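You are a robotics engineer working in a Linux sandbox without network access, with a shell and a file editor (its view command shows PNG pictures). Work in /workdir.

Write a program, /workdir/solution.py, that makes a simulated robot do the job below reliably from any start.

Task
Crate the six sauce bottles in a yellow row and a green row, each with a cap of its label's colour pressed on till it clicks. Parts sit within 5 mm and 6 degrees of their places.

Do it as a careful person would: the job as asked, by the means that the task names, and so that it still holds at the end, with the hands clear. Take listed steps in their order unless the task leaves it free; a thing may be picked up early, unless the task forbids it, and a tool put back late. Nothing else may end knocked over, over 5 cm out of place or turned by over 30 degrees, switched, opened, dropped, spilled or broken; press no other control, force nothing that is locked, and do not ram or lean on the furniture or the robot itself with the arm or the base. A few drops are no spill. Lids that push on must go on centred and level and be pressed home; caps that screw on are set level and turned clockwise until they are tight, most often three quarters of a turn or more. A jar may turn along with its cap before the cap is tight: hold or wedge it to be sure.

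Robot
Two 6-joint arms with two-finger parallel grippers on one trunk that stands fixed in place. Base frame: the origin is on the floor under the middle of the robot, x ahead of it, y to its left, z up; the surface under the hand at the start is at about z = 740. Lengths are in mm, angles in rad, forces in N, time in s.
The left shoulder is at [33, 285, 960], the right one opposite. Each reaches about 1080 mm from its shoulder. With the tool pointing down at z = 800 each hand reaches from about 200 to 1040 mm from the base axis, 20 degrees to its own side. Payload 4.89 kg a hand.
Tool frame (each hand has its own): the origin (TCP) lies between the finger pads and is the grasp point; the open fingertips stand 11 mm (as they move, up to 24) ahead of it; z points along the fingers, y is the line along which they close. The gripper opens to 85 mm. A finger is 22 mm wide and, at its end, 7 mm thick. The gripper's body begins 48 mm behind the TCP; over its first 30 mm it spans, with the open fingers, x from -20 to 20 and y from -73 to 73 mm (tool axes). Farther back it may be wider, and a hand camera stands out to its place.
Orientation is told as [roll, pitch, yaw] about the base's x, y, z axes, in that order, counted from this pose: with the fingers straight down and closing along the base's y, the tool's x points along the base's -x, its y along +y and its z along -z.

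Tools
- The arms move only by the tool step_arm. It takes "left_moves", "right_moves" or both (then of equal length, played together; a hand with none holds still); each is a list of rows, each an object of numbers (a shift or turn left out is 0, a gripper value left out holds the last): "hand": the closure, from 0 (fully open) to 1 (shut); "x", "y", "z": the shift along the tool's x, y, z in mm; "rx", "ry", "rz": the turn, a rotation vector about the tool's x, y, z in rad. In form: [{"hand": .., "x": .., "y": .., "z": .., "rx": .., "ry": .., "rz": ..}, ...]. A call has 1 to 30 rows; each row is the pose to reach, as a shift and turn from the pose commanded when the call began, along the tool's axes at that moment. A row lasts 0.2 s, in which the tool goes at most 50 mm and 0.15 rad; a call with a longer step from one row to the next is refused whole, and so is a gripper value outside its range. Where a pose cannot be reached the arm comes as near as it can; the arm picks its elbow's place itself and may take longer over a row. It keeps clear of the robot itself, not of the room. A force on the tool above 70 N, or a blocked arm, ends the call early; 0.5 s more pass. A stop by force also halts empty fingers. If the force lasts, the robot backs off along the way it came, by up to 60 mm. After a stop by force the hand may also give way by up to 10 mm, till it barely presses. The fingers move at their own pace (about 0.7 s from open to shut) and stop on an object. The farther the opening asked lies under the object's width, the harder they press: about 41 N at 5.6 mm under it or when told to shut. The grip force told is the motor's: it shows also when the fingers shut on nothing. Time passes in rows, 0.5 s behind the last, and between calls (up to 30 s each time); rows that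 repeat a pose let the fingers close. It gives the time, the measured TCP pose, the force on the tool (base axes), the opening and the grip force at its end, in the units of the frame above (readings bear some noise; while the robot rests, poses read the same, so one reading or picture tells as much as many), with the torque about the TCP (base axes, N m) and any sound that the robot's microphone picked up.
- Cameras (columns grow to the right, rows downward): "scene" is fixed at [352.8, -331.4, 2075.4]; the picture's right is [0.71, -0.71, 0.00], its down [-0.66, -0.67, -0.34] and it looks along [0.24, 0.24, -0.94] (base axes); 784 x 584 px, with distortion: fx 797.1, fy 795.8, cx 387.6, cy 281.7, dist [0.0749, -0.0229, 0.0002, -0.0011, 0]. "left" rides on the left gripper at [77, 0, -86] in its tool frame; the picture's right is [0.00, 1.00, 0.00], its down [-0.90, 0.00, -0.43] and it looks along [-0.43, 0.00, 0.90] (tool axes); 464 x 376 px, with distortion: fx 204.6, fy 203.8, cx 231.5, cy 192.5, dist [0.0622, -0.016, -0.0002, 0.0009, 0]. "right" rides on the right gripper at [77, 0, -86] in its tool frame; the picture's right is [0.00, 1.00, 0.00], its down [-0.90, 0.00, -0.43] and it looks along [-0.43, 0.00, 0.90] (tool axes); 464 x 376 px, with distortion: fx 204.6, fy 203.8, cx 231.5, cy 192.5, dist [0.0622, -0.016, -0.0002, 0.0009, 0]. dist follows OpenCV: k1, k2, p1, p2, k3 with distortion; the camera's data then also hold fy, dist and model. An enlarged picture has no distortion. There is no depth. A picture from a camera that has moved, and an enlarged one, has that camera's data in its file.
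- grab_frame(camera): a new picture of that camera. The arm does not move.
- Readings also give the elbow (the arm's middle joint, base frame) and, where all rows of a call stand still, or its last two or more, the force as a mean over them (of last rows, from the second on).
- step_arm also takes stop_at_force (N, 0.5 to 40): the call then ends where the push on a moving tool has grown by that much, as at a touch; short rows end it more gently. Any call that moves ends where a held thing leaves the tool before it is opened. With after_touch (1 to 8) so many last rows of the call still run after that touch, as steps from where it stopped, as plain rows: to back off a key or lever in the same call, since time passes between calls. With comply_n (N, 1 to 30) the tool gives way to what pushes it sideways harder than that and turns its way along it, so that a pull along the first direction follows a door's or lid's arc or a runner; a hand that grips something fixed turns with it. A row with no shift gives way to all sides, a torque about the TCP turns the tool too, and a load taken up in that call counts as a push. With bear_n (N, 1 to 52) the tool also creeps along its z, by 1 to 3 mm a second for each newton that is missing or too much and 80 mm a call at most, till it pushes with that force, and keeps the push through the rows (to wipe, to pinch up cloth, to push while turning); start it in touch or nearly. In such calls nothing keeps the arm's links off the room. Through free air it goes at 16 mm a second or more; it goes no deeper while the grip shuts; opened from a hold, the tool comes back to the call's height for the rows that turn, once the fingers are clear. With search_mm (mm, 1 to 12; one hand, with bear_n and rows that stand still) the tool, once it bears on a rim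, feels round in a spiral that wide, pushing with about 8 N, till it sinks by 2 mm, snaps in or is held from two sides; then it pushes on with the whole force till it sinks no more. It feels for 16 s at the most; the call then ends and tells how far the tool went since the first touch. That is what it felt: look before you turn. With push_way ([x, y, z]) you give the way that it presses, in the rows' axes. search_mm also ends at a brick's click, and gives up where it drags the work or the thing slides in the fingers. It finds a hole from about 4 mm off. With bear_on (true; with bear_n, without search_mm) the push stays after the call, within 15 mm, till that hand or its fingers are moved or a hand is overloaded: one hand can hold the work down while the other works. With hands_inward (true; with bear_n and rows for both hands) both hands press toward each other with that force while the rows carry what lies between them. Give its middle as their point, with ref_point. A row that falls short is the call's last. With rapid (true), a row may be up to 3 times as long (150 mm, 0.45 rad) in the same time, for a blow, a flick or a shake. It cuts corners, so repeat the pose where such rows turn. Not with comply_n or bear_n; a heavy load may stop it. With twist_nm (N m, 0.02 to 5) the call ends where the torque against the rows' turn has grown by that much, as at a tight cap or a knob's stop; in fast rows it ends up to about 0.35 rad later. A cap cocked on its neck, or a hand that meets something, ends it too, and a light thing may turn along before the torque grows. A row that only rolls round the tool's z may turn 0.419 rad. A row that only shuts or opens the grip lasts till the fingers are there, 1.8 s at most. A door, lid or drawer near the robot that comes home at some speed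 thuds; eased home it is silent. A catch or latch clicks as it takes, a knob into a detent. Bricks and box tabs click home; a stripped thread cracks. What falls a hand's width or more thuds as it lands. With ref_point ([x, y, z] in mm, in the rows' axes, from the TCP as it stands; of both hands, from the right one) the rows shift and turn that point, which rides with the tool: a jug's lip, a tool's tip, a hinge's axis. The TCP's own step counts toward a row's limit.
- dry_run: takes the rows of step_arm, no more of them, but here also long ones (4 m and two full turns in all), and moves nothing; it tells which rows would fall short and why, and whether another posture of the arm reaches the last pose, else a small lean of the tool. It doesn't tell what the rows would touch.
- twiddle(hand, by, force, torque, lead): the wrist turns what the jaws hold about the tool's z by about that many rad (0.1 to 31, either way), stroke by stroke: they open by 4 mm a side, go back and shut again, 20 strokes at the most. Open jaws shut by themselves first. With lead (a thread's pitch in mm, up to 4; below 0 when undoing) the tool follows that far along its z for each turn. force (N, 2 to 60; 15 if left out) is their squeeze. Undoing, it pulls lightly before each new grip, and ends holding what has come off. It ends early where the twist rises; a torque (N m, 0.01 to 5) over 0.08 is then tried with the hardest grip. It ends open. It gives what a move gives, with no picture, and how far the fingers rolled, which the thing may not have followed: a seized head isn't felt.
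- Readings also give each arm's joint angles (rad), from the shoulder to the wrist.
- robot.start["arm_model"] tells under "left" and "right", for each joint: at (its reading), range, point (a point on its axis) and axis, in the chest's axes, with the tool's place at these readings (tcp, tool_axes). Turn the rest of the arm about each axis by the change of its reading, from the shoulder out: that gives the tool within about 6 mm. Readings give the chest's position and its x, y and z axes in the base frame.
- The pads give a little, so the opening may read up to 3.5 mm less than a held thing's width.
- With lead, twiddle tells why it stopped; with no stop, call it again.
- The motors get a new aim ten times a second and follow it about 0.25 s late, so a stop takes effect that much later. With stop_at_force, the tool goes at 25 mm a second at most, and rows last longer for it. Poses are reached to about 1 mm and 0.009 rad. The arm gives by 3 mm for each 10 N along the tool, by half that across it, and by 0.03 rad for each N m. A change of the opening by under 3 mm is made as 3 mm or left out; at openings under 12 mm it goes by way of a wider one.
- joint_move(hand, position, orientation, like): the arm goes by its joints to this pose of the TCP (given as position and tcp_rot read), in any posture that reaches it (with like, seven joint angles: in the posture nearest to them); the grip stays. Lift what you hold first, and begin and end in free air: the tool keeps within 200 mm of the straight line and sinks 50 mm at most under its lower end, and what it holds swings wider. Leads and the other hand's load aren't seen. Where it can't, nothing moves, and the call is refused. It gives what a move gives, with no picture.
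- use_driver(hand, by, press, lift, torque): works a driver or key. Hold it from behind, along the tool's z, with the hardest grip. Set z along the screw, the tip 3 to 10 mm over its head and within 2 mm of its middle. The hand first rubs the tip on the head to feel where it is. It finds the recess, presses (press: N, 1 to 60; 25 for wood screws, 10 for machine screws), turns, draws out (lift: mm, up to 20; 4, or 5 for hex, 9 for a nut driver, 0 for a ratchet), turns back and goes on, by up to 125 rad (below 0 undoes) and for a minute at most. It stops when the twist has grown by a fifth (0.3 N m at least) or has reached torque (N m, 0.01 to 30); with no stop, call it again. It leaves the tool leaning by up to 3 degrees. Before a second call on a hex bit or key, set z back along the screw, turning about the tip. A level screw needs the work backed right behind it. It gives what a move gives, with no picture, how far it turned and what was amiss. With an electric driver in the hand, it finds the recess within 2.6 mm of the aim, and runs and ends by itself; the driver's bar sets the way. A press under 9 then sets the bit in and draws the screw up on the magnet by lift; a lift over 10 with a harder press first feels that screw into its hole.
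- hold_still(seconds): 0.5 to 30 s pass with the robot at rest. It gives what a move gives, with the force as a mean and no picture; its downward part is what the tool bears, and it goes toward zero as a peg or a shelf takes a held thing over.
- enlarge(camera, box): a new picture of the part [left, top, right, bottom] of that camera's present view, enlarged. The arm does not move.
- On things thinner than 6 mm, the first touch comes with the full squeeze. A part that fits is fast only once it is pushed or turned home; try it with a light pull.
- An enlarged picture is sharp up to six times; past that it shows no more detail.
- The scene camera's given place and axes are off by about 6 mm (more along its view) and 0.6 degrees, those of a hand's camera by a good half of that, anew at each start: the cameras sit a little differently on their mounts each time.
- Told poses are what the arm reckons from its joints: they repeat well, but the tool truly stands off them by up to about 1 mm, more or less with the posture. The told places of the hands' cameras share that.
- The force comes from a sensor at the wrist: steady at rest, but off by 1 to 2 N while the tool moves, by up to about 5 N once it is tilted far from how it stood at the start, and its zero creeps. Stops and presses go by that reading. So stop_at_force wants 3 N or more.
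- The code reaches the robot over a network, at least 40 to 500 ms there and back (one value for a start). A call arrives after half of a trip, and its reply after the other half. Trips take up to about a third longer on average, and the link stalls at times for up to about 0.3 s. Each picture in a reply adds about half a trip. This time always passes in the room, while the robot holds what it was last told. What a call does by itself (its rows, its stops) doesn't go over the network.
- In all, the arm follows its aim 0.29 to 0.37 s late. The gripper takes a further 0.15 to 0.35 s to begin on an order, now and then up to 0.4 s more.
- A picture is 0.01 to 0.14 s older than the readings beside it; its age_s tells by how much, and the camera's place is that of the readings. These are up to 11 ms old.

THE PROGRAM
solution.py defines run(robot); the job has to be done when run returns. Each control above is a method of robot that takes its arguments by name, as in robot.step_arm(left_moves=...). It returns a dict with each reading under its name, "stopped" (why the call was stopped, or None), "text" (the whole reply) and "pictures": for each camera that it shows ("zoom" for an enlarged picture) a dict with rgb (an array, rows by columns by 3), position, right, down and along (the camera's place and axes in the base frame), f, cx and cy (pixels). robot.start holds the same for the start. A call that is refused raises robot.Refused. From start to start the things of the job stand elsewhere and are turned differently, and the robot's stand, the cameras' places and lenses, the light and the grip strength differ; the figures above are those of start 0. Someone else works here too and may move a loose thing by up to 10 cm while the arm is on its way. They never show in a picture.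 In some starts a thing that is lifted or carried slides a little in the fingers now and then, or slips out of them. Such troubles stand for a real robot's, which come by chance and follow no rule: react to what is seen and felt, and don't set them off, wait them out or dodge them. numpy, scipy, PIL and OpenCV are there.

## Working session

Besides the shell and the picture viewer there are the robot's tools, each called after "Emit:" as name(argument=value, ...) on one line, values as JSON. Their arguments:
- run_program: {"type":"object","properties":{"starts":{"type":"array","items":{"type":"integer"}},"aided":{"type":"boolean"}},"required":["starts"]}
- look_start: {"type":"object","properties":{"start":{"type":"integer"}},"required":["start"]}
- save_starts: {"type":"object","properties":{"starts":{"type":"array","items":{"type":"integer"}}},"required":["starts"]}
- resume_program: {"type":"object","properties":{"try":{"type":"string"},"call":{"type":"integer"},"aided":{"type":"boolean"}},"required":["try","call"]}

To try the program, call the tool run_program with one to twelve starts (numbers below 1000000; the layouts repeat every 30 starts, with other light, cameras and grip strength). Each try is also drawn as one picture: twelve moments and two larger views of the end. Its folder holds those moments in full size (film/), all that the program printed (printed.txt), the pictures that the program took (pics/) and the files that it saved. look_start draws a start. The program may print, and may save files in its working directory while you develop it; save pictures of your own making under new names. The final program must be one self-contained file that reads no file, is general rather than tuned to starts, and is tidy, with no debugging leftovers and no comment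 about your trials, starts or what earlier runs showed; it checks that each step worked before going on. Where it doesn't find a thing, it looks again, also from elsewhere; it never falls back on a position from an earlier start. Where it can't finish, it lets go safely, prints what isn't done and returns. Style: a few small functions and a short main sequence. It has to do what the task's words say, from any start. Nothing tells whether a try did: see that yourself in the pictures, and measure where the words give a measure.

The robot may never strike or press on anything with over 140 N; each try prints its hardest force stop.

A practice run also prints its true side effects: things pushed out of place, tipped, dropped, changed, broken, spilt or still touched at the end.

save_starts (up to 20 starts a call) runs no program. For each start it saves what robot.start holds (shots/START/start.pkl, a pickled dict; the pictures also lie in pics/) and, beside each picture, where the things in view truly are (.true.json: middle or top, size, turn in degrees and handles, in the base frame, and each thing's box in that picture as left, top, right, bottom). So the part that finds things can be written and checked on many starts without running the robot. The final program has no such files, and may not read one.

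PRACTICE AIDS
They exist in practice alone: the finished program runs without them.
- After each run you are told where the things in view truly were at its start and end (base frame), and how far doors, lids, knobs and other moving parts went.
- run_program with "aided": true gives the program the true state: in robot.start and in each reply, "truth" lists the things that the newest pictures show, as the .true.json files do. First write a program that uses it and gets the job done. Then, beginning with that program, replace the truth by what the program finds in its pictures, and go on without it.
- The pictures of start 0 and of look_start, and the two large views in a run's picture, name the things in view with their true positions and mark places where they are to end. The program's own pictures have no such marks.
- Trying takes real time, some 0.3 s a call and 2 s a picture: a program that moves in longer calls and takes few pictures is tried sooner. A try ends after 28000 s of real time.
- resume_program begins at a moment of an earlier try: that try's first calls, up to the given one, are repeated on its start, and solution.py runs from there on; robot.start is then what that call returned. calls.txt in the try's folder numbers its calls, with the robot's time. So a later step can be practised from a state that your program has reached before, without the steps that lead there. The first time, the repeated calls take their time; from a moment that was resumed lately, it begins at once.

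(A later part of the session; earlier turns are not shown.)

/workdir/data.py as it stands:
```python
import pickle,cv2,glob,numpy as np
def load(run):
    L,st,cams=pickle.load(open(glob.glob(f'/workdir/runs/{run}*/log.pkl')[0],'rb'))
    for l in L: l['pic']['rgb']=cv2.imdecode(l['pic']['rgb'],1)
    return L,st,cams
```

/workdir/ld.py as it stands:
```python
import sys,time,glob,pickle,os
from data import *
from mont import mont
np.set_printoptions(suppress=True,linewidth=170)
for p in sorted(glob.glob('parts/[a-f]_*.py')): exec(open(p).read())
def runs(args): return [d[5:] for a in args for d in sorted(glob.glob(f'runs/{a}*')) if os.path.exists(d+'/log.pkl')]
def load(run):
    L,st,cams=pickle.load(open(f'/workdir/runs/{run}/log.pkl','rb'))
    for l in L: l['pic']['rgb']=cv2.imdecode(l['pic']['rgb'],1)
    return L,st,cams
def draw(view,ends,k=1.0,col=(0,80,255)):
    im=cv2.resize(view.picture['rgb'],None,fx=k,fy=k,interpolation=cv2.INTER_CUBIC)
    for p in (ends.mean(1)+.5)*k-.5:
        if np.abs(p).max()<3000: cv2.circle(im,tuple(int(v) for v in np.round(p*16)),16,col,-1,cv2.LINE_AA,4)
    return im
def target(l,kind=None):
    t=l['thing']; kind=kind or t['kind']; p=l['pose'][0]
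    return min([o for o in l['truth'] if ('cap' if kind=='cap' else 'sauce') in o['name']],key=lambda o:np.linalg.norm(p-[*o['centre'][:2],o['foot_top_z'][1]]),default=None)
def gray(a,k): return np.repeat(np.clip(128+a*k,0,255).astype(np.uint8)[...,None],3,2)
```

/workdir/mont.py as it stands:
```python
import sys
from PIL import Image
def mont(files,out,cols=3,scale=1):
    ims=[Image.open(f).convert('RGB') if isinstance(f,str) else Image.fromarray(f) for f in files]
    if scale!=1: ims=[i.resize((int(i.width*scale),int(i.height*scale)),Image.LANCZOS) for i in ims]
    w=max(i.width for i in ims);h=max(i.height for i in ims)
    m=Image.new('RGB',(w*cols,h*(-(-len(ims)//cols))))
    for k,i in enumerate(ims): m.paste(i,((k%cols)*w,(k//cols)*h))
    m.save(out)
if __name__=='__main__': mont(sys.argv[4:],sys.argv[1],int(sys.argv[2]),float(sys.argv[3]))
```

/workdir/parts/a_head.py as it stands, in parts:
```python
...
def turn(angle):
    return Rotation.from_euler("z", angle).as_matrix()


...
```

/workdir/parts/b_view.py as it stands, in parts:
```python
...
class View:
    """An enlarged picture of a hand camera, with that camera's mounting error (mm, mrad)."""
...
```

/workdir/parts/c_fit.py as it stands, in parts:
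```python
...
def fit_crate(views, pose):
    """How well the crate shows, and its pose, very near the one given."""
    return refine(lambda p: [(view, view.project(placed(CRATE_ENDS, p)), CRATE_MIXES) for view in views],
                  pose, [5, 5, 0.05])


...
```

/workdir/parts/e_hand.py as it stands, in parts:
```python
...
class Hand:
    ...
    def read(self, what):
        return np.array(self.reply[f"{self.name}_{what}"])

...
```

Emit:
run_program(starts=[7,8,9,10,11,12,13,14,15,16], aided=true)

```text
start 7: the program ran to its end; ended at 497 s after 352 calls; force stops 0; side effects: none; picture: runs/011_start7/film.png
truly, at the start (base frame, mm): bottle crate middle [669.0, 24.0, 781.0], turned 118.0 degrees; yellow label sauce bottle middle [461.0, 222.0, 830.0], turned -100.0 degrees; yellow label sauce bottle middle [691.0, -166.0, 830.0], turned -167.0 degrees; yellow label sauce bottle middle [464.0, 127.0, 830.0], turned 76.0 degrees; green label sauce bottle middle [482.0, -112.0, 830.0], turned 92.0 degrees; green label sauce bottle middle [585.0, 443.0, 830.0], turned 0.0 degrees; green label sauce bottle middle [571.0, -166.0, 830.0], turned -170.0 degrees; yellow bottle cap middle [512.0, 328.0, 748.0], turned -154.0 degrees; yellow bottle cap middle [316.0, 188.0, 748.0], turned -18.0 degrees; yellow bottle cap middle [472.0, -22.0, 748.0], turned -21.0 degrees; green bottle cap middle [699.0, 278.0, 748.0], turned -87.0 degrees; green bottle cap middle [393.0, -68.0, 748.0], turned 136.0 degrees; green bottle cap middle [451.0, -243.0, 748.0], turned 100.0 degrees; leaflet middle [902.0, 107.0, 873.0], turned -90.0 degrees
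truly, at the end (base frame, mm): bottle crate middle [669.0, 24.0, 781.0], turned 118.0 degrees; yellow label sauce bottle middle [640.0, 9.0, 838.0], turned -94.0 degrees; yellow label sauce bottle middle [669.0, -50.0, 838.0], turned -157.0 degrees; yellow label sauce bottle middle [608.0, 68.0, 838.0], turned 94.0 degrees; green label sauce bottle middle [667.0, 98.0, 838.0], turned 116.0 degrees; green label sauce bottle middle [728.0, -17.0, 838.0], turned -36.0 degrees; green label sauce bottle middle [698.0, 38.0, 838.0], turned -115.0 degrees; yellow bottle cap middle [669.0, -50.0, 923.0], turned -165.0 degrees; yellow bottle cap middle [640.0, 9.0, 923.0], turned 4.0 degrees; yellow bottle cap middle [608.0, 68.0, 923.0], turned 8.0 degrees; green bottle cap middle [728.0, -17.0, 923.0], turned -108.0 degrees; green bottle cap middle [667.0, 98.0, 923.0], turned 164.0 degrees; green bottle cap middle [698.0, 38.0, 923.0], turned 170.0 degrees

start 8: the program ran to its end; ended at 425 s after 295 calls; force stops 0; side effects: none; picture: runs/011_start8/film.png
truly, at the start (base frame, mm): bottle crate middle [643.0, -19.0, 781.0], turned -87.0 degrees; yellow label sauce bottle middle [661.0, 322.0, 830.0], turned 22.0 degrees; yellow label sauce bottle middle [508.0, -401.0, 830.0], turned -90.0 degrees; yellow label sauce bottle middle [648.0, 199.0, 830.0], turned 172.0 degrees; green label sauce bottle middle [696.0, -219.0, 830.0], turned 93.0 degrees; green label sauce bottle middle [404.0, 170.0, 830.0], turned 113.0 degrees; green label sauce bottle middle [397.0, -211.0, 830.0], turned -98.0 degrees; yellow bottle cap middle [568.0, 193.0, 748.0], turned -47.0 degrees; yellow bottle cap middle [477.0, -44.0, 748.0], turned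 -77.0 degrees; yellow bottle cap middle [372.0, 79.0, 748.0], turned -45.0 degrees; green bottle cap middle [507.0, -170.0, 748.0], turned -179.0 degrees; green bottle cap middle [587.0, -270.0, 748.0], turned -24.0 degrees; green bottle cap middle [406.0, -114.0, 748.0], turned -144.0 degrees; leaflet middle [891.0, -78.0, 873.0], turned -99.0 degrees
truly, at the end (base frame, mm): bottle crate middle [643.0, -19.0, 781.0], turned -87.0 degrees; yellow label sauce bottle middle [608.0, -20.0, 838.0], turned -7.0 degrees; yellow label sauce bottle middle [612.0, -87.0, 838.0], turned -61.0 degrees; yellow label sauce bottle middle [605.0, 46.0, 838.0], turned 158.0 degrees; green label sauce bottle middle [679.0, -83.0, 838.0], turned 104.0 degrees; green label sauce bottle middle [676.0, -16.0, 838.0], turned 99.0 degrees; green label sauce bottle middle [672.0, 48.0, 838.0], turned -77.0 degrees; yellow bottle cap middle [612.0, -87.0, 923.0], turned -65.0 degrees; yellow bottle cap middle [605.0, 46.0, 923.0], turned -79.0 degrees; yellow bottle cap middle [608.0, -20.0, 923.0], turned -37.0 degrees; green bottle cap middle [676.0, -16.0, 923.0], turned -160.0 degrees; green bottle cap middle [679.0, -83.0, 923.0], turned 18.0 degrees; green bottle cap middle [672.0, 48.0, 923.0], turned -134.0 degrees

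start 9: the program ran to its end; ended at 570 s after 332 calls; force stops 0; side effects: none; picture: runs/011_start9/film.png
truly, at the start (base frame, mm): bottle crate middle [669.0, 19.0, 781.0], turned -87.0 degrees; yellow label sauce bottle middle [522.0, 202.0, 830.0], turned 124.0 degrees; yellow label sauce bottle middle [707.0, -242.0, 830.0], turned 160.0 degrees; yellow label sauce bottle middle [798.0, 102.0, 830.0], turned -80.0 degrees; green label sauce bottle middle [621.0, -217.0, 830.0], turned -103.0 degrees; green label sauce bottle middle [631.0, 275.0, 830.0], turned -4.0 degrees; green label sauce bottle middle [805.0, -216.0, 830.0], turned -93.0 degrees; yellow bottle cap middle [776.0, 190.0, 748.0], turned 82.0 degrees; yellow bottle cap middle [675.0, 202.0, 748.0], turned -145.0 degrees; yellow bottle cap middle [739.0, -163.0, 748.0], turned -86.0 degrees; green bottle cap middle [531.0, 309.0, 748.0], turned 6.0 degrees; green bottle cap middle [489.0, -7.0, 748.0], turned 83.0 degrees; green bottle cap middle [538.0, 123.0, 748.0], turned 112.0 degrees
truly, at the end (base frame, mm): bottle crate middle [669.0, 19.0, 781.0], turned -87.0 degrees; yellow label sauce bottle middle [635.0, 19.0, 838.0], turned 114.0 degrees; yellow label sauce bottle middle [639.0, -48.0, 838.0], turned 178.0 degrees; yellow label sauce bottle middle [632.0, 84.0, 838.0], turned -102.0 degrees; green label sauce bottle middle [702.0, 21.0, 838.0], turned -59.0 degrees; green label sauce bottle middle [705.0, -45.0, 838.0], turned -25.0 degrees; green label sauce bottle middle [698.0, 86.0, 838.0], turned -40.0 degrees; yellow bottle cap middle [639.0, -48.0, 923.0], turned 47.0 degrees; yellow bottle cap middle [632.0, 84.0, 923.0], turned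 -125.0 degrees; yellow bottle cap middle [635.0, 19.0, 923.0], turned -84.0 degrees; green bottle cap middle [705.0, -45.0, 923.0], turned -5.0 degrees; green bottle cap middle [702.0, 21.0, 923.0], turned 90.0 degrees; green bottle cap middle [698.0, 86.0, 923.0], turned 26.0 degrees

start 10: the program ran to its end; ended at 543 s after 298 calls; force stops 0; side effects: none; picture: runs/011_start10/film.png
truly, at the start (base frame, mm): bottle crate middle [646.0, 66.0, 781.0], turned -170.0 degrees; yellow label sauce bottle middle [489.0, 293.0, 830.0], turned -38.0 degrees; yellow label sauce bottle middle [666.0, -361.0, 830.0], turned 11.0 degrees; yellow label sauce bottle middle [743.0, 206.0, 830.0], turned 77.0 degrees; green label sauce bottle middle [487.0, -323.0, 830.0], turned -91.0 degrees; green label sauce bottle middle [678.0, 383.0, 830.0], turned -70.0 degrees; green label sauce bottle middle [747.0, -207.0, 830.0], turned 103.0 degrees; yellow bottle cap middle [496.0, -115.0, 748.0], turned 58.0 degrees; yellow bottle cap middle [410.0, 116.0, 748.0], turned 77.0 degrees; yellow bottle cap middle [364.0, -96.0, 748.0], turned 125.0 degrees; green bottle cap middle [584.0, 274.0, 748.0], turned -53.0 degrees; green bottle cap middle [584.0, -118.0, 748.0], turned -124.0 degrees; green bottle cap middle [529.0, -186.0, 748.0], turned -73.0 degrees
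truly, at the end (base frame, mm): bottle crate middle [647.0, 66.0, 781.0], turned -170.0 degrees; yellow label sauce bottle middle [705.0, 112.0, 838.0], turned -62.0 degrees; yellow label sauce bottle middle [641.0, 98.0, 838.0], turned 62.0 degrees; yellow label sauce bottle middle [574.0, 88.0, 838.0], turned 61.0 degrees; green label sauce bottle middle [652.0, 34.0, 838.0], turned -66.0 degrees; green label sauce bottle middle [716.0, 46.0, 838.0], turned -97.0 degrees; green label sauce bottle middle [587.0, 21.0, 838.0], turned 123.0 degrees; yellow bottle cap middle [705.0, 112.0, 923.0], turned 72.0 degrees; yellow bottle cap middle [574.0, 88.0, 923.0], turned 86.0 degrees; yellow bottle cap middle [641.0, 98.0, 923.0], turned 135.0 degrees; green bottle cap middle [587.0, 21.0, 923.0], turned -14.0 degrees; green bottle cap middle [652.0, 34.0, 923.0], turned -117.0 degrees; green bottle cap middle [716.0, 46.0, 923.0], turned -67.0 degrees

start 11: the program ran to its end; ended at 450 s after 297 calls; force stops 0; side effects: none; picture: runs/011_start11/film.png
truly, at the start (base frame, mm): bottle crate middle [752.0, 9.0, 781.0], turned 12.0 degrees; yellow label sauce bottle middle [570.0, 414.0, 830.0], turned 51.0 degrees; yellow label sauce bottle middle [730.0, -139.0, 830.0], turned -174.0 degrees; yellow label sauce bottle middle [615.0, 302.0, 830.0], turned -171.0 degrees; green label sauce bottle middle [552.0, 24.0, 830.0], turned -88.0 degrees; green label sauce bottle middle [469.0, 296.0, 830.0], turned 19.0 degrees; green label sauce bottle middle [547.0, -88.0, 830.0], turned -42.0 degrees; yellow bottle cap middle [701.0, 399.0, 748.0], turned 140.0 degrees; yellow bottle cap middle [782.0, 198.0, 748.0], turned 72.0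 degrees; yellow bottle cap middle [865.0, -166.0, 748.0], turned -4.0 degrees; green bottle cap middle [798.0, 305.0, 748.0], turned -111.0 degrees; green bottle cap middle [714.0, 199.0, 748.0], turned -140.0 degrees; green bottle cap middle [566.0, 149.0, 748.0], turned 21.0 degrees
truly, at the end (base frame, mm): bottle crate middle [752.0, 9.0, 781.0], turned 12.0 degrees; yellow label sauce bottle middle [809.0, 55.0, 838.0], turned 11.0 degrees; yellow label sauce bottle middle [679.0, 27.0, 838.0], turned -145.0 degrees; yellow label sauce bottle middle [745.0, 42.0, 838.0], turned 171.0 degrees; green label sauce bottle middle [693.0, -35.0, 838.0], turned -100.0 degrees; green label sauce bottle middle [822.0, -9.0, 838.0], turned 6.0 degrees; green label sauce bottle middle [759.0, -23.0, 838.0], turned -47.0 degrees; yellow bottle cap middle [809.0, 55.0, 923.0], turned 115.0 degrees; yellow bottle cap middle [745.0, 42.0, 923.0], turned 61.0 degrees; yellow bottle cap middle [679.0, 27.0, 923.0], turned 33.0 degrees; green bottle cap middle [822.0, -9.0, 923.0], turned -131.0 degrees; green bottle cap middle [759.0, -23.0, 923.0], turned -153.0 degrees; green bottle cap middle [693.0, -35.0, 923.0], turned 28.0 degrees

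start 12: the program ran to its end; ended at 545 s after 300 calls; force stops 0; side effects: none; picture: runs/011_start12/film.png
truly, at the start (base frame, mm): bottle crate middle [679.0, -2.0, 781.0], turned 90.0 degrees; yellow label sauce bottle middle [651.0, 414.0, 830.0], turned 174.0 degrees; yellow label sauce bottle middle [649.0, -265.0, 830.0], turned 130.0 degrees; yellow label sauce bottle middle [742.0, 324.0, 830.0], turned 97.0 degrees; green label sauce bottle middle [513.0, -206.0, 830.0], turned -18.0 degrees; green label sauce bottle middle [603.0, 256.0, 830.0], turned -126.0 degrees; green label sauce bottle middle [771.0, -281.0, 830.0], turned 2.0 degrees; yellow bottle cap middle [493.0, 163.0, 748.0], turned -25.0 degrees; yellow bottle cap middle [547.0, -62.0, 748.0], turned 85.0 degrees; yellow bottle cap middle [635.0, 178.0, 748.0], turned -174.0 degrees; green bottle cap middle [431.0, -117.0, 748.0], turned 43.0 degrees; green bottle cap middle [801.0, -98.0, 748.0], turned 8.0 degrees; green bottle cap middle [499.0, 95.0, 748.0], turned -23.0 degrees
truly, at the end (base frame, mm): bottle crate middle [679.0, -2.0, 781.0], turned 90.0 degrees; yellow label sauce bottle middle [645.0, -66.0, 838.0], turned 135.0 degrees; yellow label sauce bottle middle [646.0, 64.0, 838.0], turned 154.0 degrees; yellow label sauce bottle middle [646.0, 0.0, 838.0], turned 52.0 degrees; green label sauce bottle middle [713.0, 65.0, 838.0], turned 8.0 degrees; green label sauce bottle middle [712.0, 0.0, 838.0], turned -169.0 degrees; green label sauce bottle middle [712.0, -67.0, 838.0], turned 19.0 degrees; yellow bottle cap middle [645.0, -66.0, 923.0], turned -30.0 degrees; yellow bottle cap middle [646.0, 0.0, 923.0], turned 114.0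 degrees; yellow bottle cap middle [646.0, 64.0, 923.0], turned -152.0 degrees; green bottle cap middle [712.0, 0.0, 923.0], turned 51.0 degrees; green bottle cap middle [713.0, 65.0, 923.0], turned -99.0 degrees; green bottle cap middle [712.0, -67.0, 923.0], turned -38.0 degrees

start 13: the program ran to its end; ended at 479 s after 298 calls; force stops 0; side effects: none; picture: runs/011_start13/film.png
truly, at the start (base frame, mm): bottle crate middle [695.0, 35.0, 781.0], turned 2.0 degrees; yellow label sauce bottle middle [752.0, 166.0, 830.0], turned 127.0 degrees; yellow label sauce bottle middle [772.0, -307.0, 830.0], turned 91.0 degrees; yellow label sauce bottle middle [576.0, 221.0, 830.0], turned -124.0 degrees; green label sauce bottle middle [479.0, -106.0, 830.0], turned 63.0 degrees; green label sauce bottle middle [722.0, 436.0, 830.0], turned 139.0 degrees; green label sauce bottle middle [604.0, -118.0, 830.0], turned -42.0 degrees; yellow bottle cap middle [667.0, 216.0, 748.0], turned -173.0 degrees; yellow bottle cap middle [743.0, 278.0, 748.0], turned -10.0 degrees; yellow bottle cap middle [496.0, -3.0, 748.0], turned -10.0 degrees; green bottle cap middle [516.0, 420.0, 748.0], turned 121.0 degrees; green bottle cap middle [758.0, -97.0, 748.0], turned -40.0 degrees; green bottle cap middle [644.0, -253.0, 748.0], turned 47.0 degrees
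truly, at the end (base frame, mm): bottle crate middle [695.0, 35.0, 781.0], turned 2.0 degrees; yellow label sauce bottle middle [695.0, 70.0, 838.0], turned 103.0 degrees; yellow label sauce bottle middle [629.0, 65.0, 838.0], turned 122.0 degrees; yellow label sauce bottle middle [758.0, 72.0, 838.0], turned -159.0 degrees; green label sauce bottle middle [631.0, -1.0, 838.0], turned 63.0 degrees; green label sauce bottle middle [763.0, 6.0, 838.0], turned 107.0 degrees; green label sauce bottle middle [697.0, 2.0, 838.0], turned -38.0 degrees; yellow bottle cap middle [695.0, 70.0, 923.0], turned 162.0 degrees; yellow bottle cap middle [758.0, 72.0, 923.0], turned -40.0 degrees; yellow bottle cap middle [629.0, 65.0, 923.0], turned -12.0 degrees; green bottle cap middle [763.0, 6.0, 923.0], turned 90.0 degrees; green bottle cap middle [631.0, -1.0, 923.0], turned -73.0 degrees; green bottle cap middle [697.0, 2.0, 923.0], turned 65.0 degrees

start 14: the program ran to its end; ended at 475 s after 296 calls; force stops 0; side effects: none; picture: runs/011_start14/film.png
truly, at the start (base frame, mm): bottle crate middle [615.0, 62.0, 781.0], turned 99.0 degrees; yellow label sauce bottle middle [374.0, 100.0, 830.0], turned 121.0 degrees; yellow label sauce bottle middle [691.0, -152.0, 830.0], turned 27.0 degrees; yellow label sauce bottle middle [414.0, 321.0, 830.0], turned -70.0 degrees; green label sauce bottle middle [680.0, -256.0, 830.0], turned 53.0 degrees; green label sauce bottle middle [460.0, 187.0, 830.0], turned 5.0 degrees; green label sauce bottle middle [763.0, 80.0, 830.0], turned 72.0 degrees; yellow bottle cap middle [548.0, 232.0, 748.0], turned -161.0 degrees; yellow bottle cap middle [757.0, 177.0, 748.0], turned 9.0 degrees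; yellow bottle cap middle [561.0, -269.0, 748.0], turned -78.0 degrees; green bottle cap middle [557.0, 381.0, 748.0], turned -22.0 degrees; green bottle cap middle [609.0, 285.0, 748.0], turned -79.0 degrees; green bottle cap middle [480.0, -6.0, 748.0], turned -12.0 degrees
truly, at the end (base frame, mm): bottle crate middle [615.0, 62.0, 781.0], turned 99.0 degrees; yellow label sauce bottle middle [581.0, 58.0, 838.0], turned 130.0 degrees; yellow label sauce bottle middle [573.0, 123.0, 838.0], turned 51.0 degrees; yellow label sauce bottle middle [593.0, -8.0, 838.0], turned -74.0 degrees; green label sauce bottle middle [658.0, 3.0, 838.0], turned 78.0 degrees; green label sauce bottle middle [647.0, 68.0, 838.0], turned -11.0 degrees; green label sauce bottle middle [637.0, 133.0, 838.0], turned 56.0 degrees; yellow bottle cap middle [573.0, 123.0, 923.0], turned -140.0 degrees; yellow bottle cap middle [581.0, 58.0, 923.0], turned -7.0 degrees; yellow bottle cap middle [593.0, -8.0, 923.0], turned -42.0 degrees; green bottle cap middle [658.0, 3.0, 923.0], turned -67.0 degrees; green bottle cap middle [647.0, 68.0, 923.0], turned -111.0 degrees; green bottle cap middle [637.0, 133.0, 923.0], turned 2.0 degrees

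start 15: the program ran to its end; ended at 70 s after 48 calls; force stops 0; side effects: none; picture: runs/011_start15/film.png
truly, at the start (base frame, mm): bottle crate middle [605.0, 93.0, 781.0], turned 155.0 degrees; yellow label sauce bottle middle [582.0, 428.0, 830.0], turned 43.0 degrees; yellow label sauce bottle middle [652.0, -149.0, 830.0], turned 14.0 degrees; yellow label sauce bottle middle [719.0, 270.0, 830.0], turned -170.0 degrees; green label sauce bottle middle [439.0, -125.0, 830.0], turned -49.0 degrees; green label sauce bottle middle [781.0, 392.0, 830.0], turned -158.0 degrees; green label sauce bottle middle [536.0, -138.0, 830.0], turned 66.0 degrees; yellow bottle cap middle [611.0, 304.0, 748.0], turned 155.0 degrees; yellow bottle cap middle [438.0, 386.0, 748.0], turned -68.0 degrees; yellow bottle cap middle [683.0, -302.0, 748.0], turned 103.0 degrees; green bottle cap middle [454.0, 305.0, 748.0], turned -40.0 degrees; green bottle cap middle [658.0, -68.0, 748.0], turned -76.0 degrees; green bottle cap middle [418.0, 79.0, 748.0], turned 102.0 degrees; leaflet middle [879.0, 102.0, 873.0], turned -94.0 degrees
truly, at the end (base frame, mm): bottle crate middle [605.0, 93.0, 781.0], turned 155.0 degrees; yellow label sauce bottle middle [582.0, 428.0, 830.0], turned 43.0 degrees; yellow label sauce bottle middle [652.0, -149.0, 830.0], turned 14.0 degrees; yellow label sauce bottle middle [719.0, 270.0, 830.0], turned -170.0 degrees; green label sauce bottle middle [439.0, -125.0, 830.0], turned -49.0 degrees; green label sauce bottle middle [782.0, 393.0, 830.0], turned -159.0 degrees; green label sauce bottle middle [536.0, -138.0, 830.0], turned 66.0 degrees; yellow bottle cap middle [611.0, 304.0, 748.0], turned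 155.0 degrees; yellow bottle cap middle [438.0, 386.0, 748.0], turned -68.0 degrees; yellow bottle cap middle [683.0, -302.0, 748.0], turned 103.0 degrees; green bottle cap middle [454.0, 305.0, 748.0], turned -40.0 degrees; green bottle cap middle [658.0, -68.0, 748.0], turned -76.0 degrees; green bottle cap middle [418.0, 79.0, 748.0], turned 102.0 degrees; leaflet middle [879.0, 102.0, 873.0], turned -94.0 degrees

start 16: the program ran to its end; ended at 477 s after 296 calls; force stops 0; side effects: none; picture: runs/011_start16/film.png
truly, at the start (base frame, mm): bottle crate middle [634.0, 6.0, 781.0], turned 102.0 degrees; yellow label sauce bottle middle [463.0, 259.0, 830.0], turned 72.0 degrees; yellow label sauce bottle middle [507.0, -322.0, 830.0], turned -100.0 degrees; yellow label sauce bottle middle [694.0, 226.0, 830.0], turned -158.0 degrees; green label sauce bottle middle [376.0, -110.0, 830.0], turned 83.0 degrees; green label sauce bottle middle [546.0, 351.0, 830.0], turned 178.0 degrees; green label sauce bottle middle [657.0, -277.0, 830.0], turned 165.0 degrees; yellow bottle cap middle [406.0, 110.0, 748.0], turned -84.0 degrees; yellow bottle cap middle [595.0, -166.0, 748.0], turned 173.0 degrees; yellow bottle cap middle [771.0, 10.0, 748.0], turned 131.0 degrees; green bottle cap middle [508.0, -201.0, 748.0], turned -100.0 degrees; green bottle cap middle [504.0, -114.0, 748.0], turned -104.0 degrees; green bottle cap middle [567.0, -219.0, 748.0], turned -89.0 degrees
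truly, at the end (base frame, mm): bottle crate middle [634.0, 6.0, 781.0], turned 102.0 degrees; yellow label sauce bottle middle [602.0, 0.0, 838.0], turned 56.0 degrees; yellow label sauce bottle middle [614.0, -65.0, 838.0], turned -81.0 degrees; yellow label sauce bottle middle [588.0, 65.0, 838.0], turned -174.0 degrees; green label sauce bottle middle [653.0, 77.0, 838.0], turned 108.0 degrees; green label sauce bottle middle [680.0, -51.0, 838.0], turned 150.0 degrees; green label sauce bottle middle [667.0, 13.0, 838.0], turned -143.0 degrees; yellow bottle cap middle [614.0, -65.0, 923.0], turned -83.0 degrees; yellow bottle cap middle [602.0, 0.0, 923.0], turned 170.0 degrees; yellow bottle cap middle [588.0, 65.0, 923.0], turned -127.0 degrees; green bottle cap middle [680.0, -51.0, 923.0], turned -50.0 degrees; green bottle cap middle [667.0, 13.0, 923.0], turned -73.0 degrees; green bottle cap middle [653.0, 77.0, 923.0], turned -41.0 degrees
```

```bash
cd /workdir && python rep.py 011; grep -A22 PLAN runs/011_start15/printed.txt | cut -c1-210
```

```text
011_start10 table 0.76/2.2 held 0.43/3.7 neck 0.76/2.5 cap 0.82/2.5 slide -0 tilt 1.6 n6 rate 0.38 rate 0.92 flet 0.41 merit 36 snaps p30,p30,p30,p30,p30,p30 p50:0
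011_start11 table 0.85/1.6 held 0.53/1.8 neck 0.72/1.7 cap 0.84/1.7 slide 1 tilt 1.9 n6 rate 0.43 rate 0.85 flet 0.45 merit 34 snaps p30,p30,p30,p30,p30,p30 p50:0
011_start12 table 0.77/1.8 held 0.63/3.2 neck 0.77/2.4 cap 0.71/1.7 slide -4 tilt 1.7 n6 rate 0.42 rate 0.89 flet 0.45 merit 32 snaps p30,p30,p30,p30,p30,p30 p50:0
011_start13 table 0.75/1.1 held 0.58/1.4 neck 0.79/1.0 cap 0.78/1.4 slide -0 tilt 1.6 n6 rate 0.39 rate 0.87 flet 0.48 merit 36 snaps p30,p30,p30,p30,p30,p30 p50:0
011_start14 table 0.72/1.3 held 0.48/1.5 neck 0.92/1.5 cap 0.76/1.4 slide -5 tilt 1.5 n6 rate 0.42 rate 0.91 flet 0.38 merit 34 snaps p30,p30,p30,p30,p30,p30 p50:0
011_start15 table 0.76/0.9 rate - rate 0.91 flet 0.42 merit 44 snaps  p50:0
      Setback with a green bottle: it is not in the fingers.
      Not finished: it is not in the fingers.
      Not done: a cell of the green row has no bottle.
      Not done: a cell of the green row has no bottle.
      Not done: a cell of the green row has no bottle.
      Not done: a cell of the yellow row has no bottle.
      Not done: a cell of the yellow row has no bottle.
      Not done: a cell of the yellow row has no bottle.
011_start16 table 0.77/1.5 held 0.53/1.8 neck 0.78/1.5 cap 0.81/2.0 slide -0 tilt 1.8 n6 rate 0.34 rate 0.92 flet 0.42 merit 29 snaps p30,p30,p30,p30,p30,p30 p50:0
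011_start7 table 0.11/87.7 held 0.42/1.3 neck 0.74/0.9 cap 0.86/0.9 slide 0 tilt 2.2 n6 rate 0.25 rate 0.91 flet 0.42 merit 37 snaps p30,p30,p30,p30,p30,p30 p50:0
      Setback with a green cap: it has moved.
         find_supplies ('INCOMPLETE', [('yb', 690.0, -168.0), ('yb', 462.0, 126.0), ('yb', 460.0, 222.0), ('gc', 392.0, -70.0), ('yc', 470.0, -22.0), ('yc',
011_start8 table 0.85/1.5 held 0.63/1.3 neck 0.93/1.3 cap 0.83/1.8 slide -0 tilt 1.5 n6 rate 0.41 rate 0.91 flet 0.41 merit 35 snaps p30,p30,p30,p30,p30,p30 p50:0
011_start9 table 0.68/2.5 held 0.48/3.0 neck 0.70/2.4 cap 0.77/2.2 slide 0 tilt 1.5 n6 rate 0.32 rate 0.91 flet 0.37 merit 30 snaps p30,p30,p30,p30,p30,p30 p50:0
      Setback with a green bottle: it is not in the fingers.
   choose_plan PLAN green bottle [780. 392.] -> [679.3  94.9 748. ] left merit 44 lean 0.00 yaws -0.04 -0.48
    park r 56.1 [ 400.6 -400.4 1150.9] [0.    0.003 0.001] F [-0.4 -0.3 -0.5] o 85.3 0.0   
    pick l 60.4 [780.5 393.2 999.9] [ 0.005  0.002 -0.033] F [ 0.  -0.5  1.1] o 85.3 0.2   
    pick l 62.0 [ 781.2  394.  1000. ] [ 0.005  0.002 -0.033] F [ 0.1 -0.1  0.5] o 50.4 0.0   
   locate #24 0.77 [781.8 392.5 740. ] true [781.0, 392.0, 830.0] [740.0, 920.0] tilt 0 err [0.8 0.5]
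    pick l 63.5 [781.5 392.5 967.6] [ 0.005  0.002 -0.033] F [0.7 0.4 1.3] o 50.4 0.0   
   locate #25 0.76 [781.7 392.5 740. ] true [781.0, 392.0, 830.0] [740.0, 920.0] tilt 0 err [0.7 0.5]
    pick l 66.3 [781.6 392.4 921.9] [ 0.005  0.002 -0.033] F [0.3 0.  1.8] o 50.4 0.1   
    pick l 68.5 [781.6 392.3 921.9] [ 0.005  0.002 -0.033] F [ 0.1 -0.3  1.5] o 26.8 29.9   
    carry l 69.6 [781.6 392.6 953.3] [ 0.005  0.    -0.033] F [0.7 0.1 0.1] o 20.8 1.6   
Setback with a green bottle: it is not in the fingers.
    carry l 70.1 [781.3 392.3 952.5] [ 0.005  0.002 -0.033] F [0.3 0.4 1.2] o 0.0 24.3  stopped in row 1 (left hand): the held thing left  
Not finished: it is not in the fingers.
Not done: a cell of the green row has no bottle.
Not done: a cell of the green row has no bottle.
Not done: a cell of the green row has no bottle.
Not done: a cell of the yellow row has no bottle.
Not done: a cell of the yellow row has no bottle.
Not done: a cell of the yellow row has no bottle.
.
                                                                                                                                                                                                                  /workdir/rep.py:14: SyntaxWarning: invalid escape sequence '\w'
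  if re.match('Setback|Not |Looking|Trace|\w+Error',l) or 'INCOMPLETE' in l or 'NOPLAN' in l or re.search('thud|crack|70 N|block',l): print('     ',l[:150])
```

```bash
cd /workdir && sed -i "s/re.match('Setback/re.match(r'Setback/" rep.py; grep -B7 -A2 Setback runs/011_start9/printed.txt | cut -c1-150; grep -B8 -A32 Setback runs/011_start7/printed.txt | grep -v "^    [ps]" | cut -c1-250 | head -22; grep "fit_crate 0.2\|fit_crate 0.3" runs/011*/printed.txt | cut -c1-130;  grep "calib\|locate_held" runs/011_start10/printed.txt | cut -c1-150
```

```text
    pick r 134.4 [ 804.5 -215.4  999.9] [ 0.002 -0.068  0.276] F [-0.3 -1.   0.4] o 50.5 0.0   
   locate #34 0.87 [ 804.9 -215.4  740. ] true [805.0, -216.0, 830.0] [740.0, 920.0] tilt 0 err [-0.1  0.6]
    pick r 136.1 [ 803.9 -215.8  966.8] [ 0.002 -0.068  0.276] F [ 0.8 -0.6  0.2] o 50.5 0.0   
   locate #35 0.90 [ 804.8 -215.4  740. ] true [805.0, -216.0, 830.0] [740.0, 920.0] tilt 0 err [-0.2  0.6]
    pick r 139.2 [ 804.4 -215.8  922. ] [ 0.002 -0.068  0.276] F [ 0.3 -0.6  0.8] o 50.5 0.0   
    pick r 141.6 [ 804.4 -215.8  922. ] [ 0.002 -0.068  0.269] F [ 0.6 -0.8  0.3] o 26.5 33.5   
    carry r 143.0 [ 804.6 -215.8  952.1] [ 0.002 -0.068  0.269] F [ 0.5 -0.6 -0.5] o 0.0 26.3  stopped in row 2 (right hand): the held thing left 
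Setback with a green bottle: it is not in the fingers.
    free_hand r 144.7 [ 804.6 -215.8  952.2] [ 0.002 -0.068  0.269] F [ 0.8 -0.6 -0.5] o 50.0 0.1   
    free_hand r 146.1 [ 804.4 -215.8 1000.1] [ 0.002 -0.07   0.269] F [ 0.6 -0.7 -0.1] o 50.0 0.1   
   locate #44 0.96 [ 450.5 -244.   740. ] true [451.0, -243.0, 748.0] [740.0, 756.0] tilt 0 err [-0.5 -1. ]
   locate #45 0.11 [ 452.2 -242.3  740. ] true [460.0, -304.0, 748.0] [740.0, 756.0] tilt 0 err [-7.8 61.7]
   locate #46 0.12 [ 456.3 -239.6  740. ] true [463.0, -327.0, 748.0] [740.0, 756.0] tilt 0 err [-6.7 87.4]
Setback with a green cap: it has moved.
    free_hand r 190.9 [ 450.1 -243.7  851.2] [-0.002 -0.001  0.417] F [ 0.2 -0.1 -0.4] o 50.0 0.1   
    free_hand r 192.8 [ 450.5 -243.5 1000. ] [-0.002 -0.001  0.417] F [-0.6  0.2 -0.7] o 50.0 0.0   
   find_crate 0.65 [666.   21.   -1.1] [([669.0, 24.0, 781.0], 118.0)]
   fit_crate 0.27 [667.73  22.85  -1.09] [([669.0, 24.0, 781.0], 118.0)]
   fit_crate 0.27 [667.72  22.82  -1.09] [([669.0, 24.0, 781.0], 118.0)]
   find_supplies ('INCOMPLETE', [('yb', 690.0, -168.0), ('yb', 462.0, 126.0), ('yb', 460.0, 222.0), ('gc', 392.0, -70.0), ('yc', 470.0, -22.0), ('yc', 510.0, 328.0), ('gc', 462.0, -328.0)])
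   find_crate 0.72 [666.   21.   -1.1] [([669.0, 24.0, 781.0], 118.0)]
   fit_crate 0.25 [667.67  23.06  -1.09] [([669.0, 24.0, 781.0], 118.0)]
   fit_crate 0.25 [667.67  23.04  -1.09] [([669.0, 24.0, 781.0], 118.0)]
   find_supplies (Counter(), [('yb', 690.0, -168.0), ('yb', 462.0, 126.0), ('yb', 460.0, 224.0), ('gc', 392.0, -68.0), ('gc', 462.0, -328.0), ('yc', 468.0, -22.0), ('yc', 512.0, 330.0), ('yc', 314.0, 188.0)])
   choose_plan PLAN green cap [ 462. -328.] -> [697.3  39.9 916.5] right merit 41 lean 0.00 yaws 0.22 1.41
   locate #79 0.96 [ 461.8 -328.1  740. ] true [463.0, -327.0, 748.0] [740.0, 756.0] tilt 0 err [-1.2 -1.1]
   locate #80 0.98 [ 462.5 -327.8  740. ] true [463.0, -327.0, 748.0] [740.0, 756.0] tilt 0 err [-0.5 -0.8]
    carry r 243.4 [ 463.2 -327.8  795.8] [0.002 0.009 0.225] F [ 0.  -0.3 -0.1] o 35.6 40.0   
    carry r 245.7 [ 461.4 -328.  1000.1] [0.002 0.009 0.225] F [ 0.3  0.  -0.1] o 35.6 39.7   
    carry r 249.8 [ 698.1   40.4 1000.8] [-0.004  0.     1.407] F [-0.4  0.7 -0.3] o 35.6 40.3   
    lower_cap r 250.6 [ 697.1   40.  1007.4] [-0.005 -0.002  1.405] F [ 0.9  0.8 -0.6] o 35.6 40.2   
   locate #81 0.97 [698.   37.7 748. ] true [698.0, 38.0, 838.0] [748.0, 928.0] tilt 0 err [ 0.  -0.3]
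runs/011_start10/printed.txt:   fit_crate 0.38 [646.62  67.31   0.18] [([646.0, 66.0, 781.0], -170.0)]
runs/011_start13/printed.txt:   fit_crate 0.39 [695.41  35.21   0.04] [([695.0, 35.0, 781.0], 2.0)]
runs/011_start16/printed.txt:   fit_crate 0.34 [633.59   5.35  -1.36] [([634.0, 6.0, 781.0], 102.0)]
runs/011_start7/printed.txt:   fit_crate 0.27 [667.73  22.85  -1.09] [([669.0, 24.0, 781.0], 118.0)]
runs/011_start7/printed.txt:   fit_crate 0.27 [667.72  22.82  -1.09] [([669.0, 24.0, 781.0], 118.0)]
runs/011_start7/printed.txt:   fit_crate 0.25 [667.67  23.06  -1.09] [([669.0, 24.0, 781.0], 118.0)]
runs/011_start7/printed.txt:   fit_crate 0.25 [667.67  23.04  -1.09] [([669.0, 24.0, 781.0], 118.0)]
runs/011_start9/printed.txt:   fit_crate 0.32 [669.37  19.43  -1.52] [([669.0, 19.0, 781.0], -87.0)]
runs/011_start9/printed.txt:   fit_crate 0.32 [669.36  19.43  -1.52] [([669.0, 19.0, 781.0], -87.0)]
runs/011_start9/printed.txt:   fit_crate 0.34 [669.95  19.2   -1.51] [([669.0, 19.0, 781.0], -87.0)]
   calibrate 0.92 [648.16  66.08   0.18   3.97   3.5   -1.31   0.07  -0.22  -0.84] [([646.0, 66.0, 781.0], -170.0)]
   calibrate 0.94 [646.9   66.89   0.18   0.53  -2.46   2.32   8.48   2.97   5.58] [([646.0, 66.0, 781.0], -170.0)]
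   locate_held_bottle #27 0.66 slip [ 0.5 -0.1 -0.2] true [715.0, 47.0, 930.0] [840.0, 1020.0] tilt 0 err [2.4 0. ]
   locate_held_bottle #32 0.79 slip [-0.   0.6  0.1] true [652.0, 36.0, 930.0] [840.0, 1020.0] tilt 0 err [0.5 0.7]
   locate_held_bottle #37 0.81 slip [-0.1  0.9 -0.2] true [586.0, 22.0, 930.0] [839.0, 1020.0] tilt 0 err [1.5 1.7]
   locate_held_bottle #57 0.68 slip [ 0.9 -0.3  1.4] true [706.0, 113.0, 931.0] [841.0, 1021.0] tilt 0 err [ 2.  -1.3]
   locate_held_bottle #62 0.78 slip [-0.4  1.5  0.8] true [640.0, 99.0, 929.0] [839.0, 1020.0] tilt 0 err [-0.1  2.2]
   locate_held_bottle #67 0.43 slip [0.8 0.  1.3] true [574.0, 88.0, 930.0] [840.0, 1020.0] tilt 0 err [3.7 0.2]
```

```bash
cd /workdir && cat > ev_track.py <<'E'
exec(open('ld.py').read())
R={}; rng=np.random.default_rng(0)
for run in runs(sys.argv[1:]):
    L,st,c=load(run); n=0
    for l in L:
        if l['tag']!=['crate_view','crate_bottle']: continue
        cr=[t for t in l['truth'] if 'crate' in t['name']][0]; x=np.r_[cr['centre'][:2],np.radians(cr['yaw'])]
        v=View(l['pic'],l['error']); s,p=fit_crate([v],x); F=[]
        for k in range(12):
            y=x+np.r_[turn(rng.uniform(0,7))[:2,0]*rng.uniform(15,100),rng.normal()*.1]; f,q=fit_crate([v],y); F.append(f)
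        R.setdefault(n,[]).append((s,*F)); n+=1
for k,r in sorted(R.items()): r=np.array(r); print(k,'true',np.sort(r[:,0]).round(2),'false',np.percentile(r[:,1:],[50,90,97,100]).round(2))
E
python ev_track.py 010 011; sed -i 's/S=\[l for l in L if l\[.tag.\] in(.survey.,) or l\[.tag.\]\[0\]==.survey.\]/S=[l for l in L if "survey" in l["tag"]]/; s/out+=. %s .%find_supplies(V,sc)/sc.loose=find_supplies(V,sc); out+=" %s "%(not sc.wanted(sc.loose))/' ev_survey.py; python ev_survey.py 010 011 | cut -c1-150
```

```text
0 true [0.52 0.8  0.82 0.82 0.85 0.85 0.85 0.89 0.9 ] false [0.04 0.17 0.35 0.45]
1 true [0.6  0.64 0.68 0.69 0.72 0.73 0.73 0.75 0.76] false [0.04 0.2  0.36 0.41]
2 true [0.38 0.43 0.46 0.55 0.65 0.7  0.72 0.75 0.76] false [0.04 0.11 0.2  0.39]
3 true [0.43 0.49 0.52 0.52 0.55 0.6  0.61 0.61 0.66] false [0.04 0.12 0.18 0.32]
4 true [0.39 0.47 0.47 0.49 0.5  0.51 0.51 0.54 0.57] false [0.05 0.13 0.17 0.3 ]
5 true [0.34 0.39 0.39 0.41 0.41 0.41 0.42 0.48 0.51] false [0.06 0.12 0.19 0.22]
010_start20 | cr 0.85 [-3.  1.] -1| lf 0.49 [ 3. -1.] 0 True | cap n6 e5.8 0.82/0.00 col 0.81 | bottle n6 e2.2 0.69/0.00 col 0.65  2.8s
011_start10 | cr 0.68 [-1. -3.] -1| lf 0.41 [1. 1.] 1 True | cap n6 e1.0 0.89/0.00 col 0.85 | bottle n6 e1.4 0.77/0.00 col 0.75  2.6s
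011_start11 | cr 0.57 [-2. -6.] 0| lf 0.45 [ 2. -2.] 0 True | cap n6 e4.2 0.82/0.00 col 0.54 | bottle n6 e3.0 0.73/0.00 col 0.72  2.6s
011_start12 | cr 0.48 [ -1. -10.] 0| lf 0.45 [ 4. -2.] 0 True | cap n6 e1.4 0.90/0.00 col 0.59 | bottle n6 e2.0 0.79/0.00 col 0.66  2.6s
011_start13 | cr 0.67 [-2. -2.] 1| lf 0.48 [2. 1.] 0 True | cap n6 e3.6 0.78/0.00 col 0.31 | bottle n6 e2.2 0.79/0.00 col 0.78  2.6s
011_start14 | cr 0.36 [ 3. -8.] 0| lf 0.38 [ 2. -1.] 0 True | cap n6 e4.0 0.80/0.00 col 0.79 | bottle n6 e2.0 0.66/0.00 col 0.58  2.5s
011_start15 | cr 0.46 [1. 0.] -2| lf 0.32 [0. 2.] 0 True | cap n6 e7.0 0.80/0.00 col 0.80 | bottle n6 e4.0 0.62/0.00 col 0.60  2.4s
011_start16 | cr 0.81 [-4. -3.] 0| lf 0.42 [0. 0.] 0 True | cap n6 e2.2 0.83/0.00 col 0.14 | bottle n6 e2.2 0.70/0.00 col 0.65  2.4s
011_start7 | cr 0.61 [-3.  0.] -1| lf 0.43 [2. 1.] 0 True | cap n6 e4.0 0.85/0.00 col 0.78 | bottle n6 e2.8 0.58/0.00 col 0.48  2.4s
011_start8 | cr 0.46 [-4. -5.] 0| lf 0.41 [2. 3.] 0 True | cap n6 e2.8 0.85/0.00 col 0.60 | bottle n6 e3.0 0.70/0.00 col 0.62  2.4s
011_start9 | cr 0.73 [ 0. -1.] 0| lf 0.37 [ 4. -8.] 0 True | cap n6 e3.2 0.71/0.00 col 0.70 | bottle n6 e1.4 0.79/0.00 col 0.74  2.5s
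```

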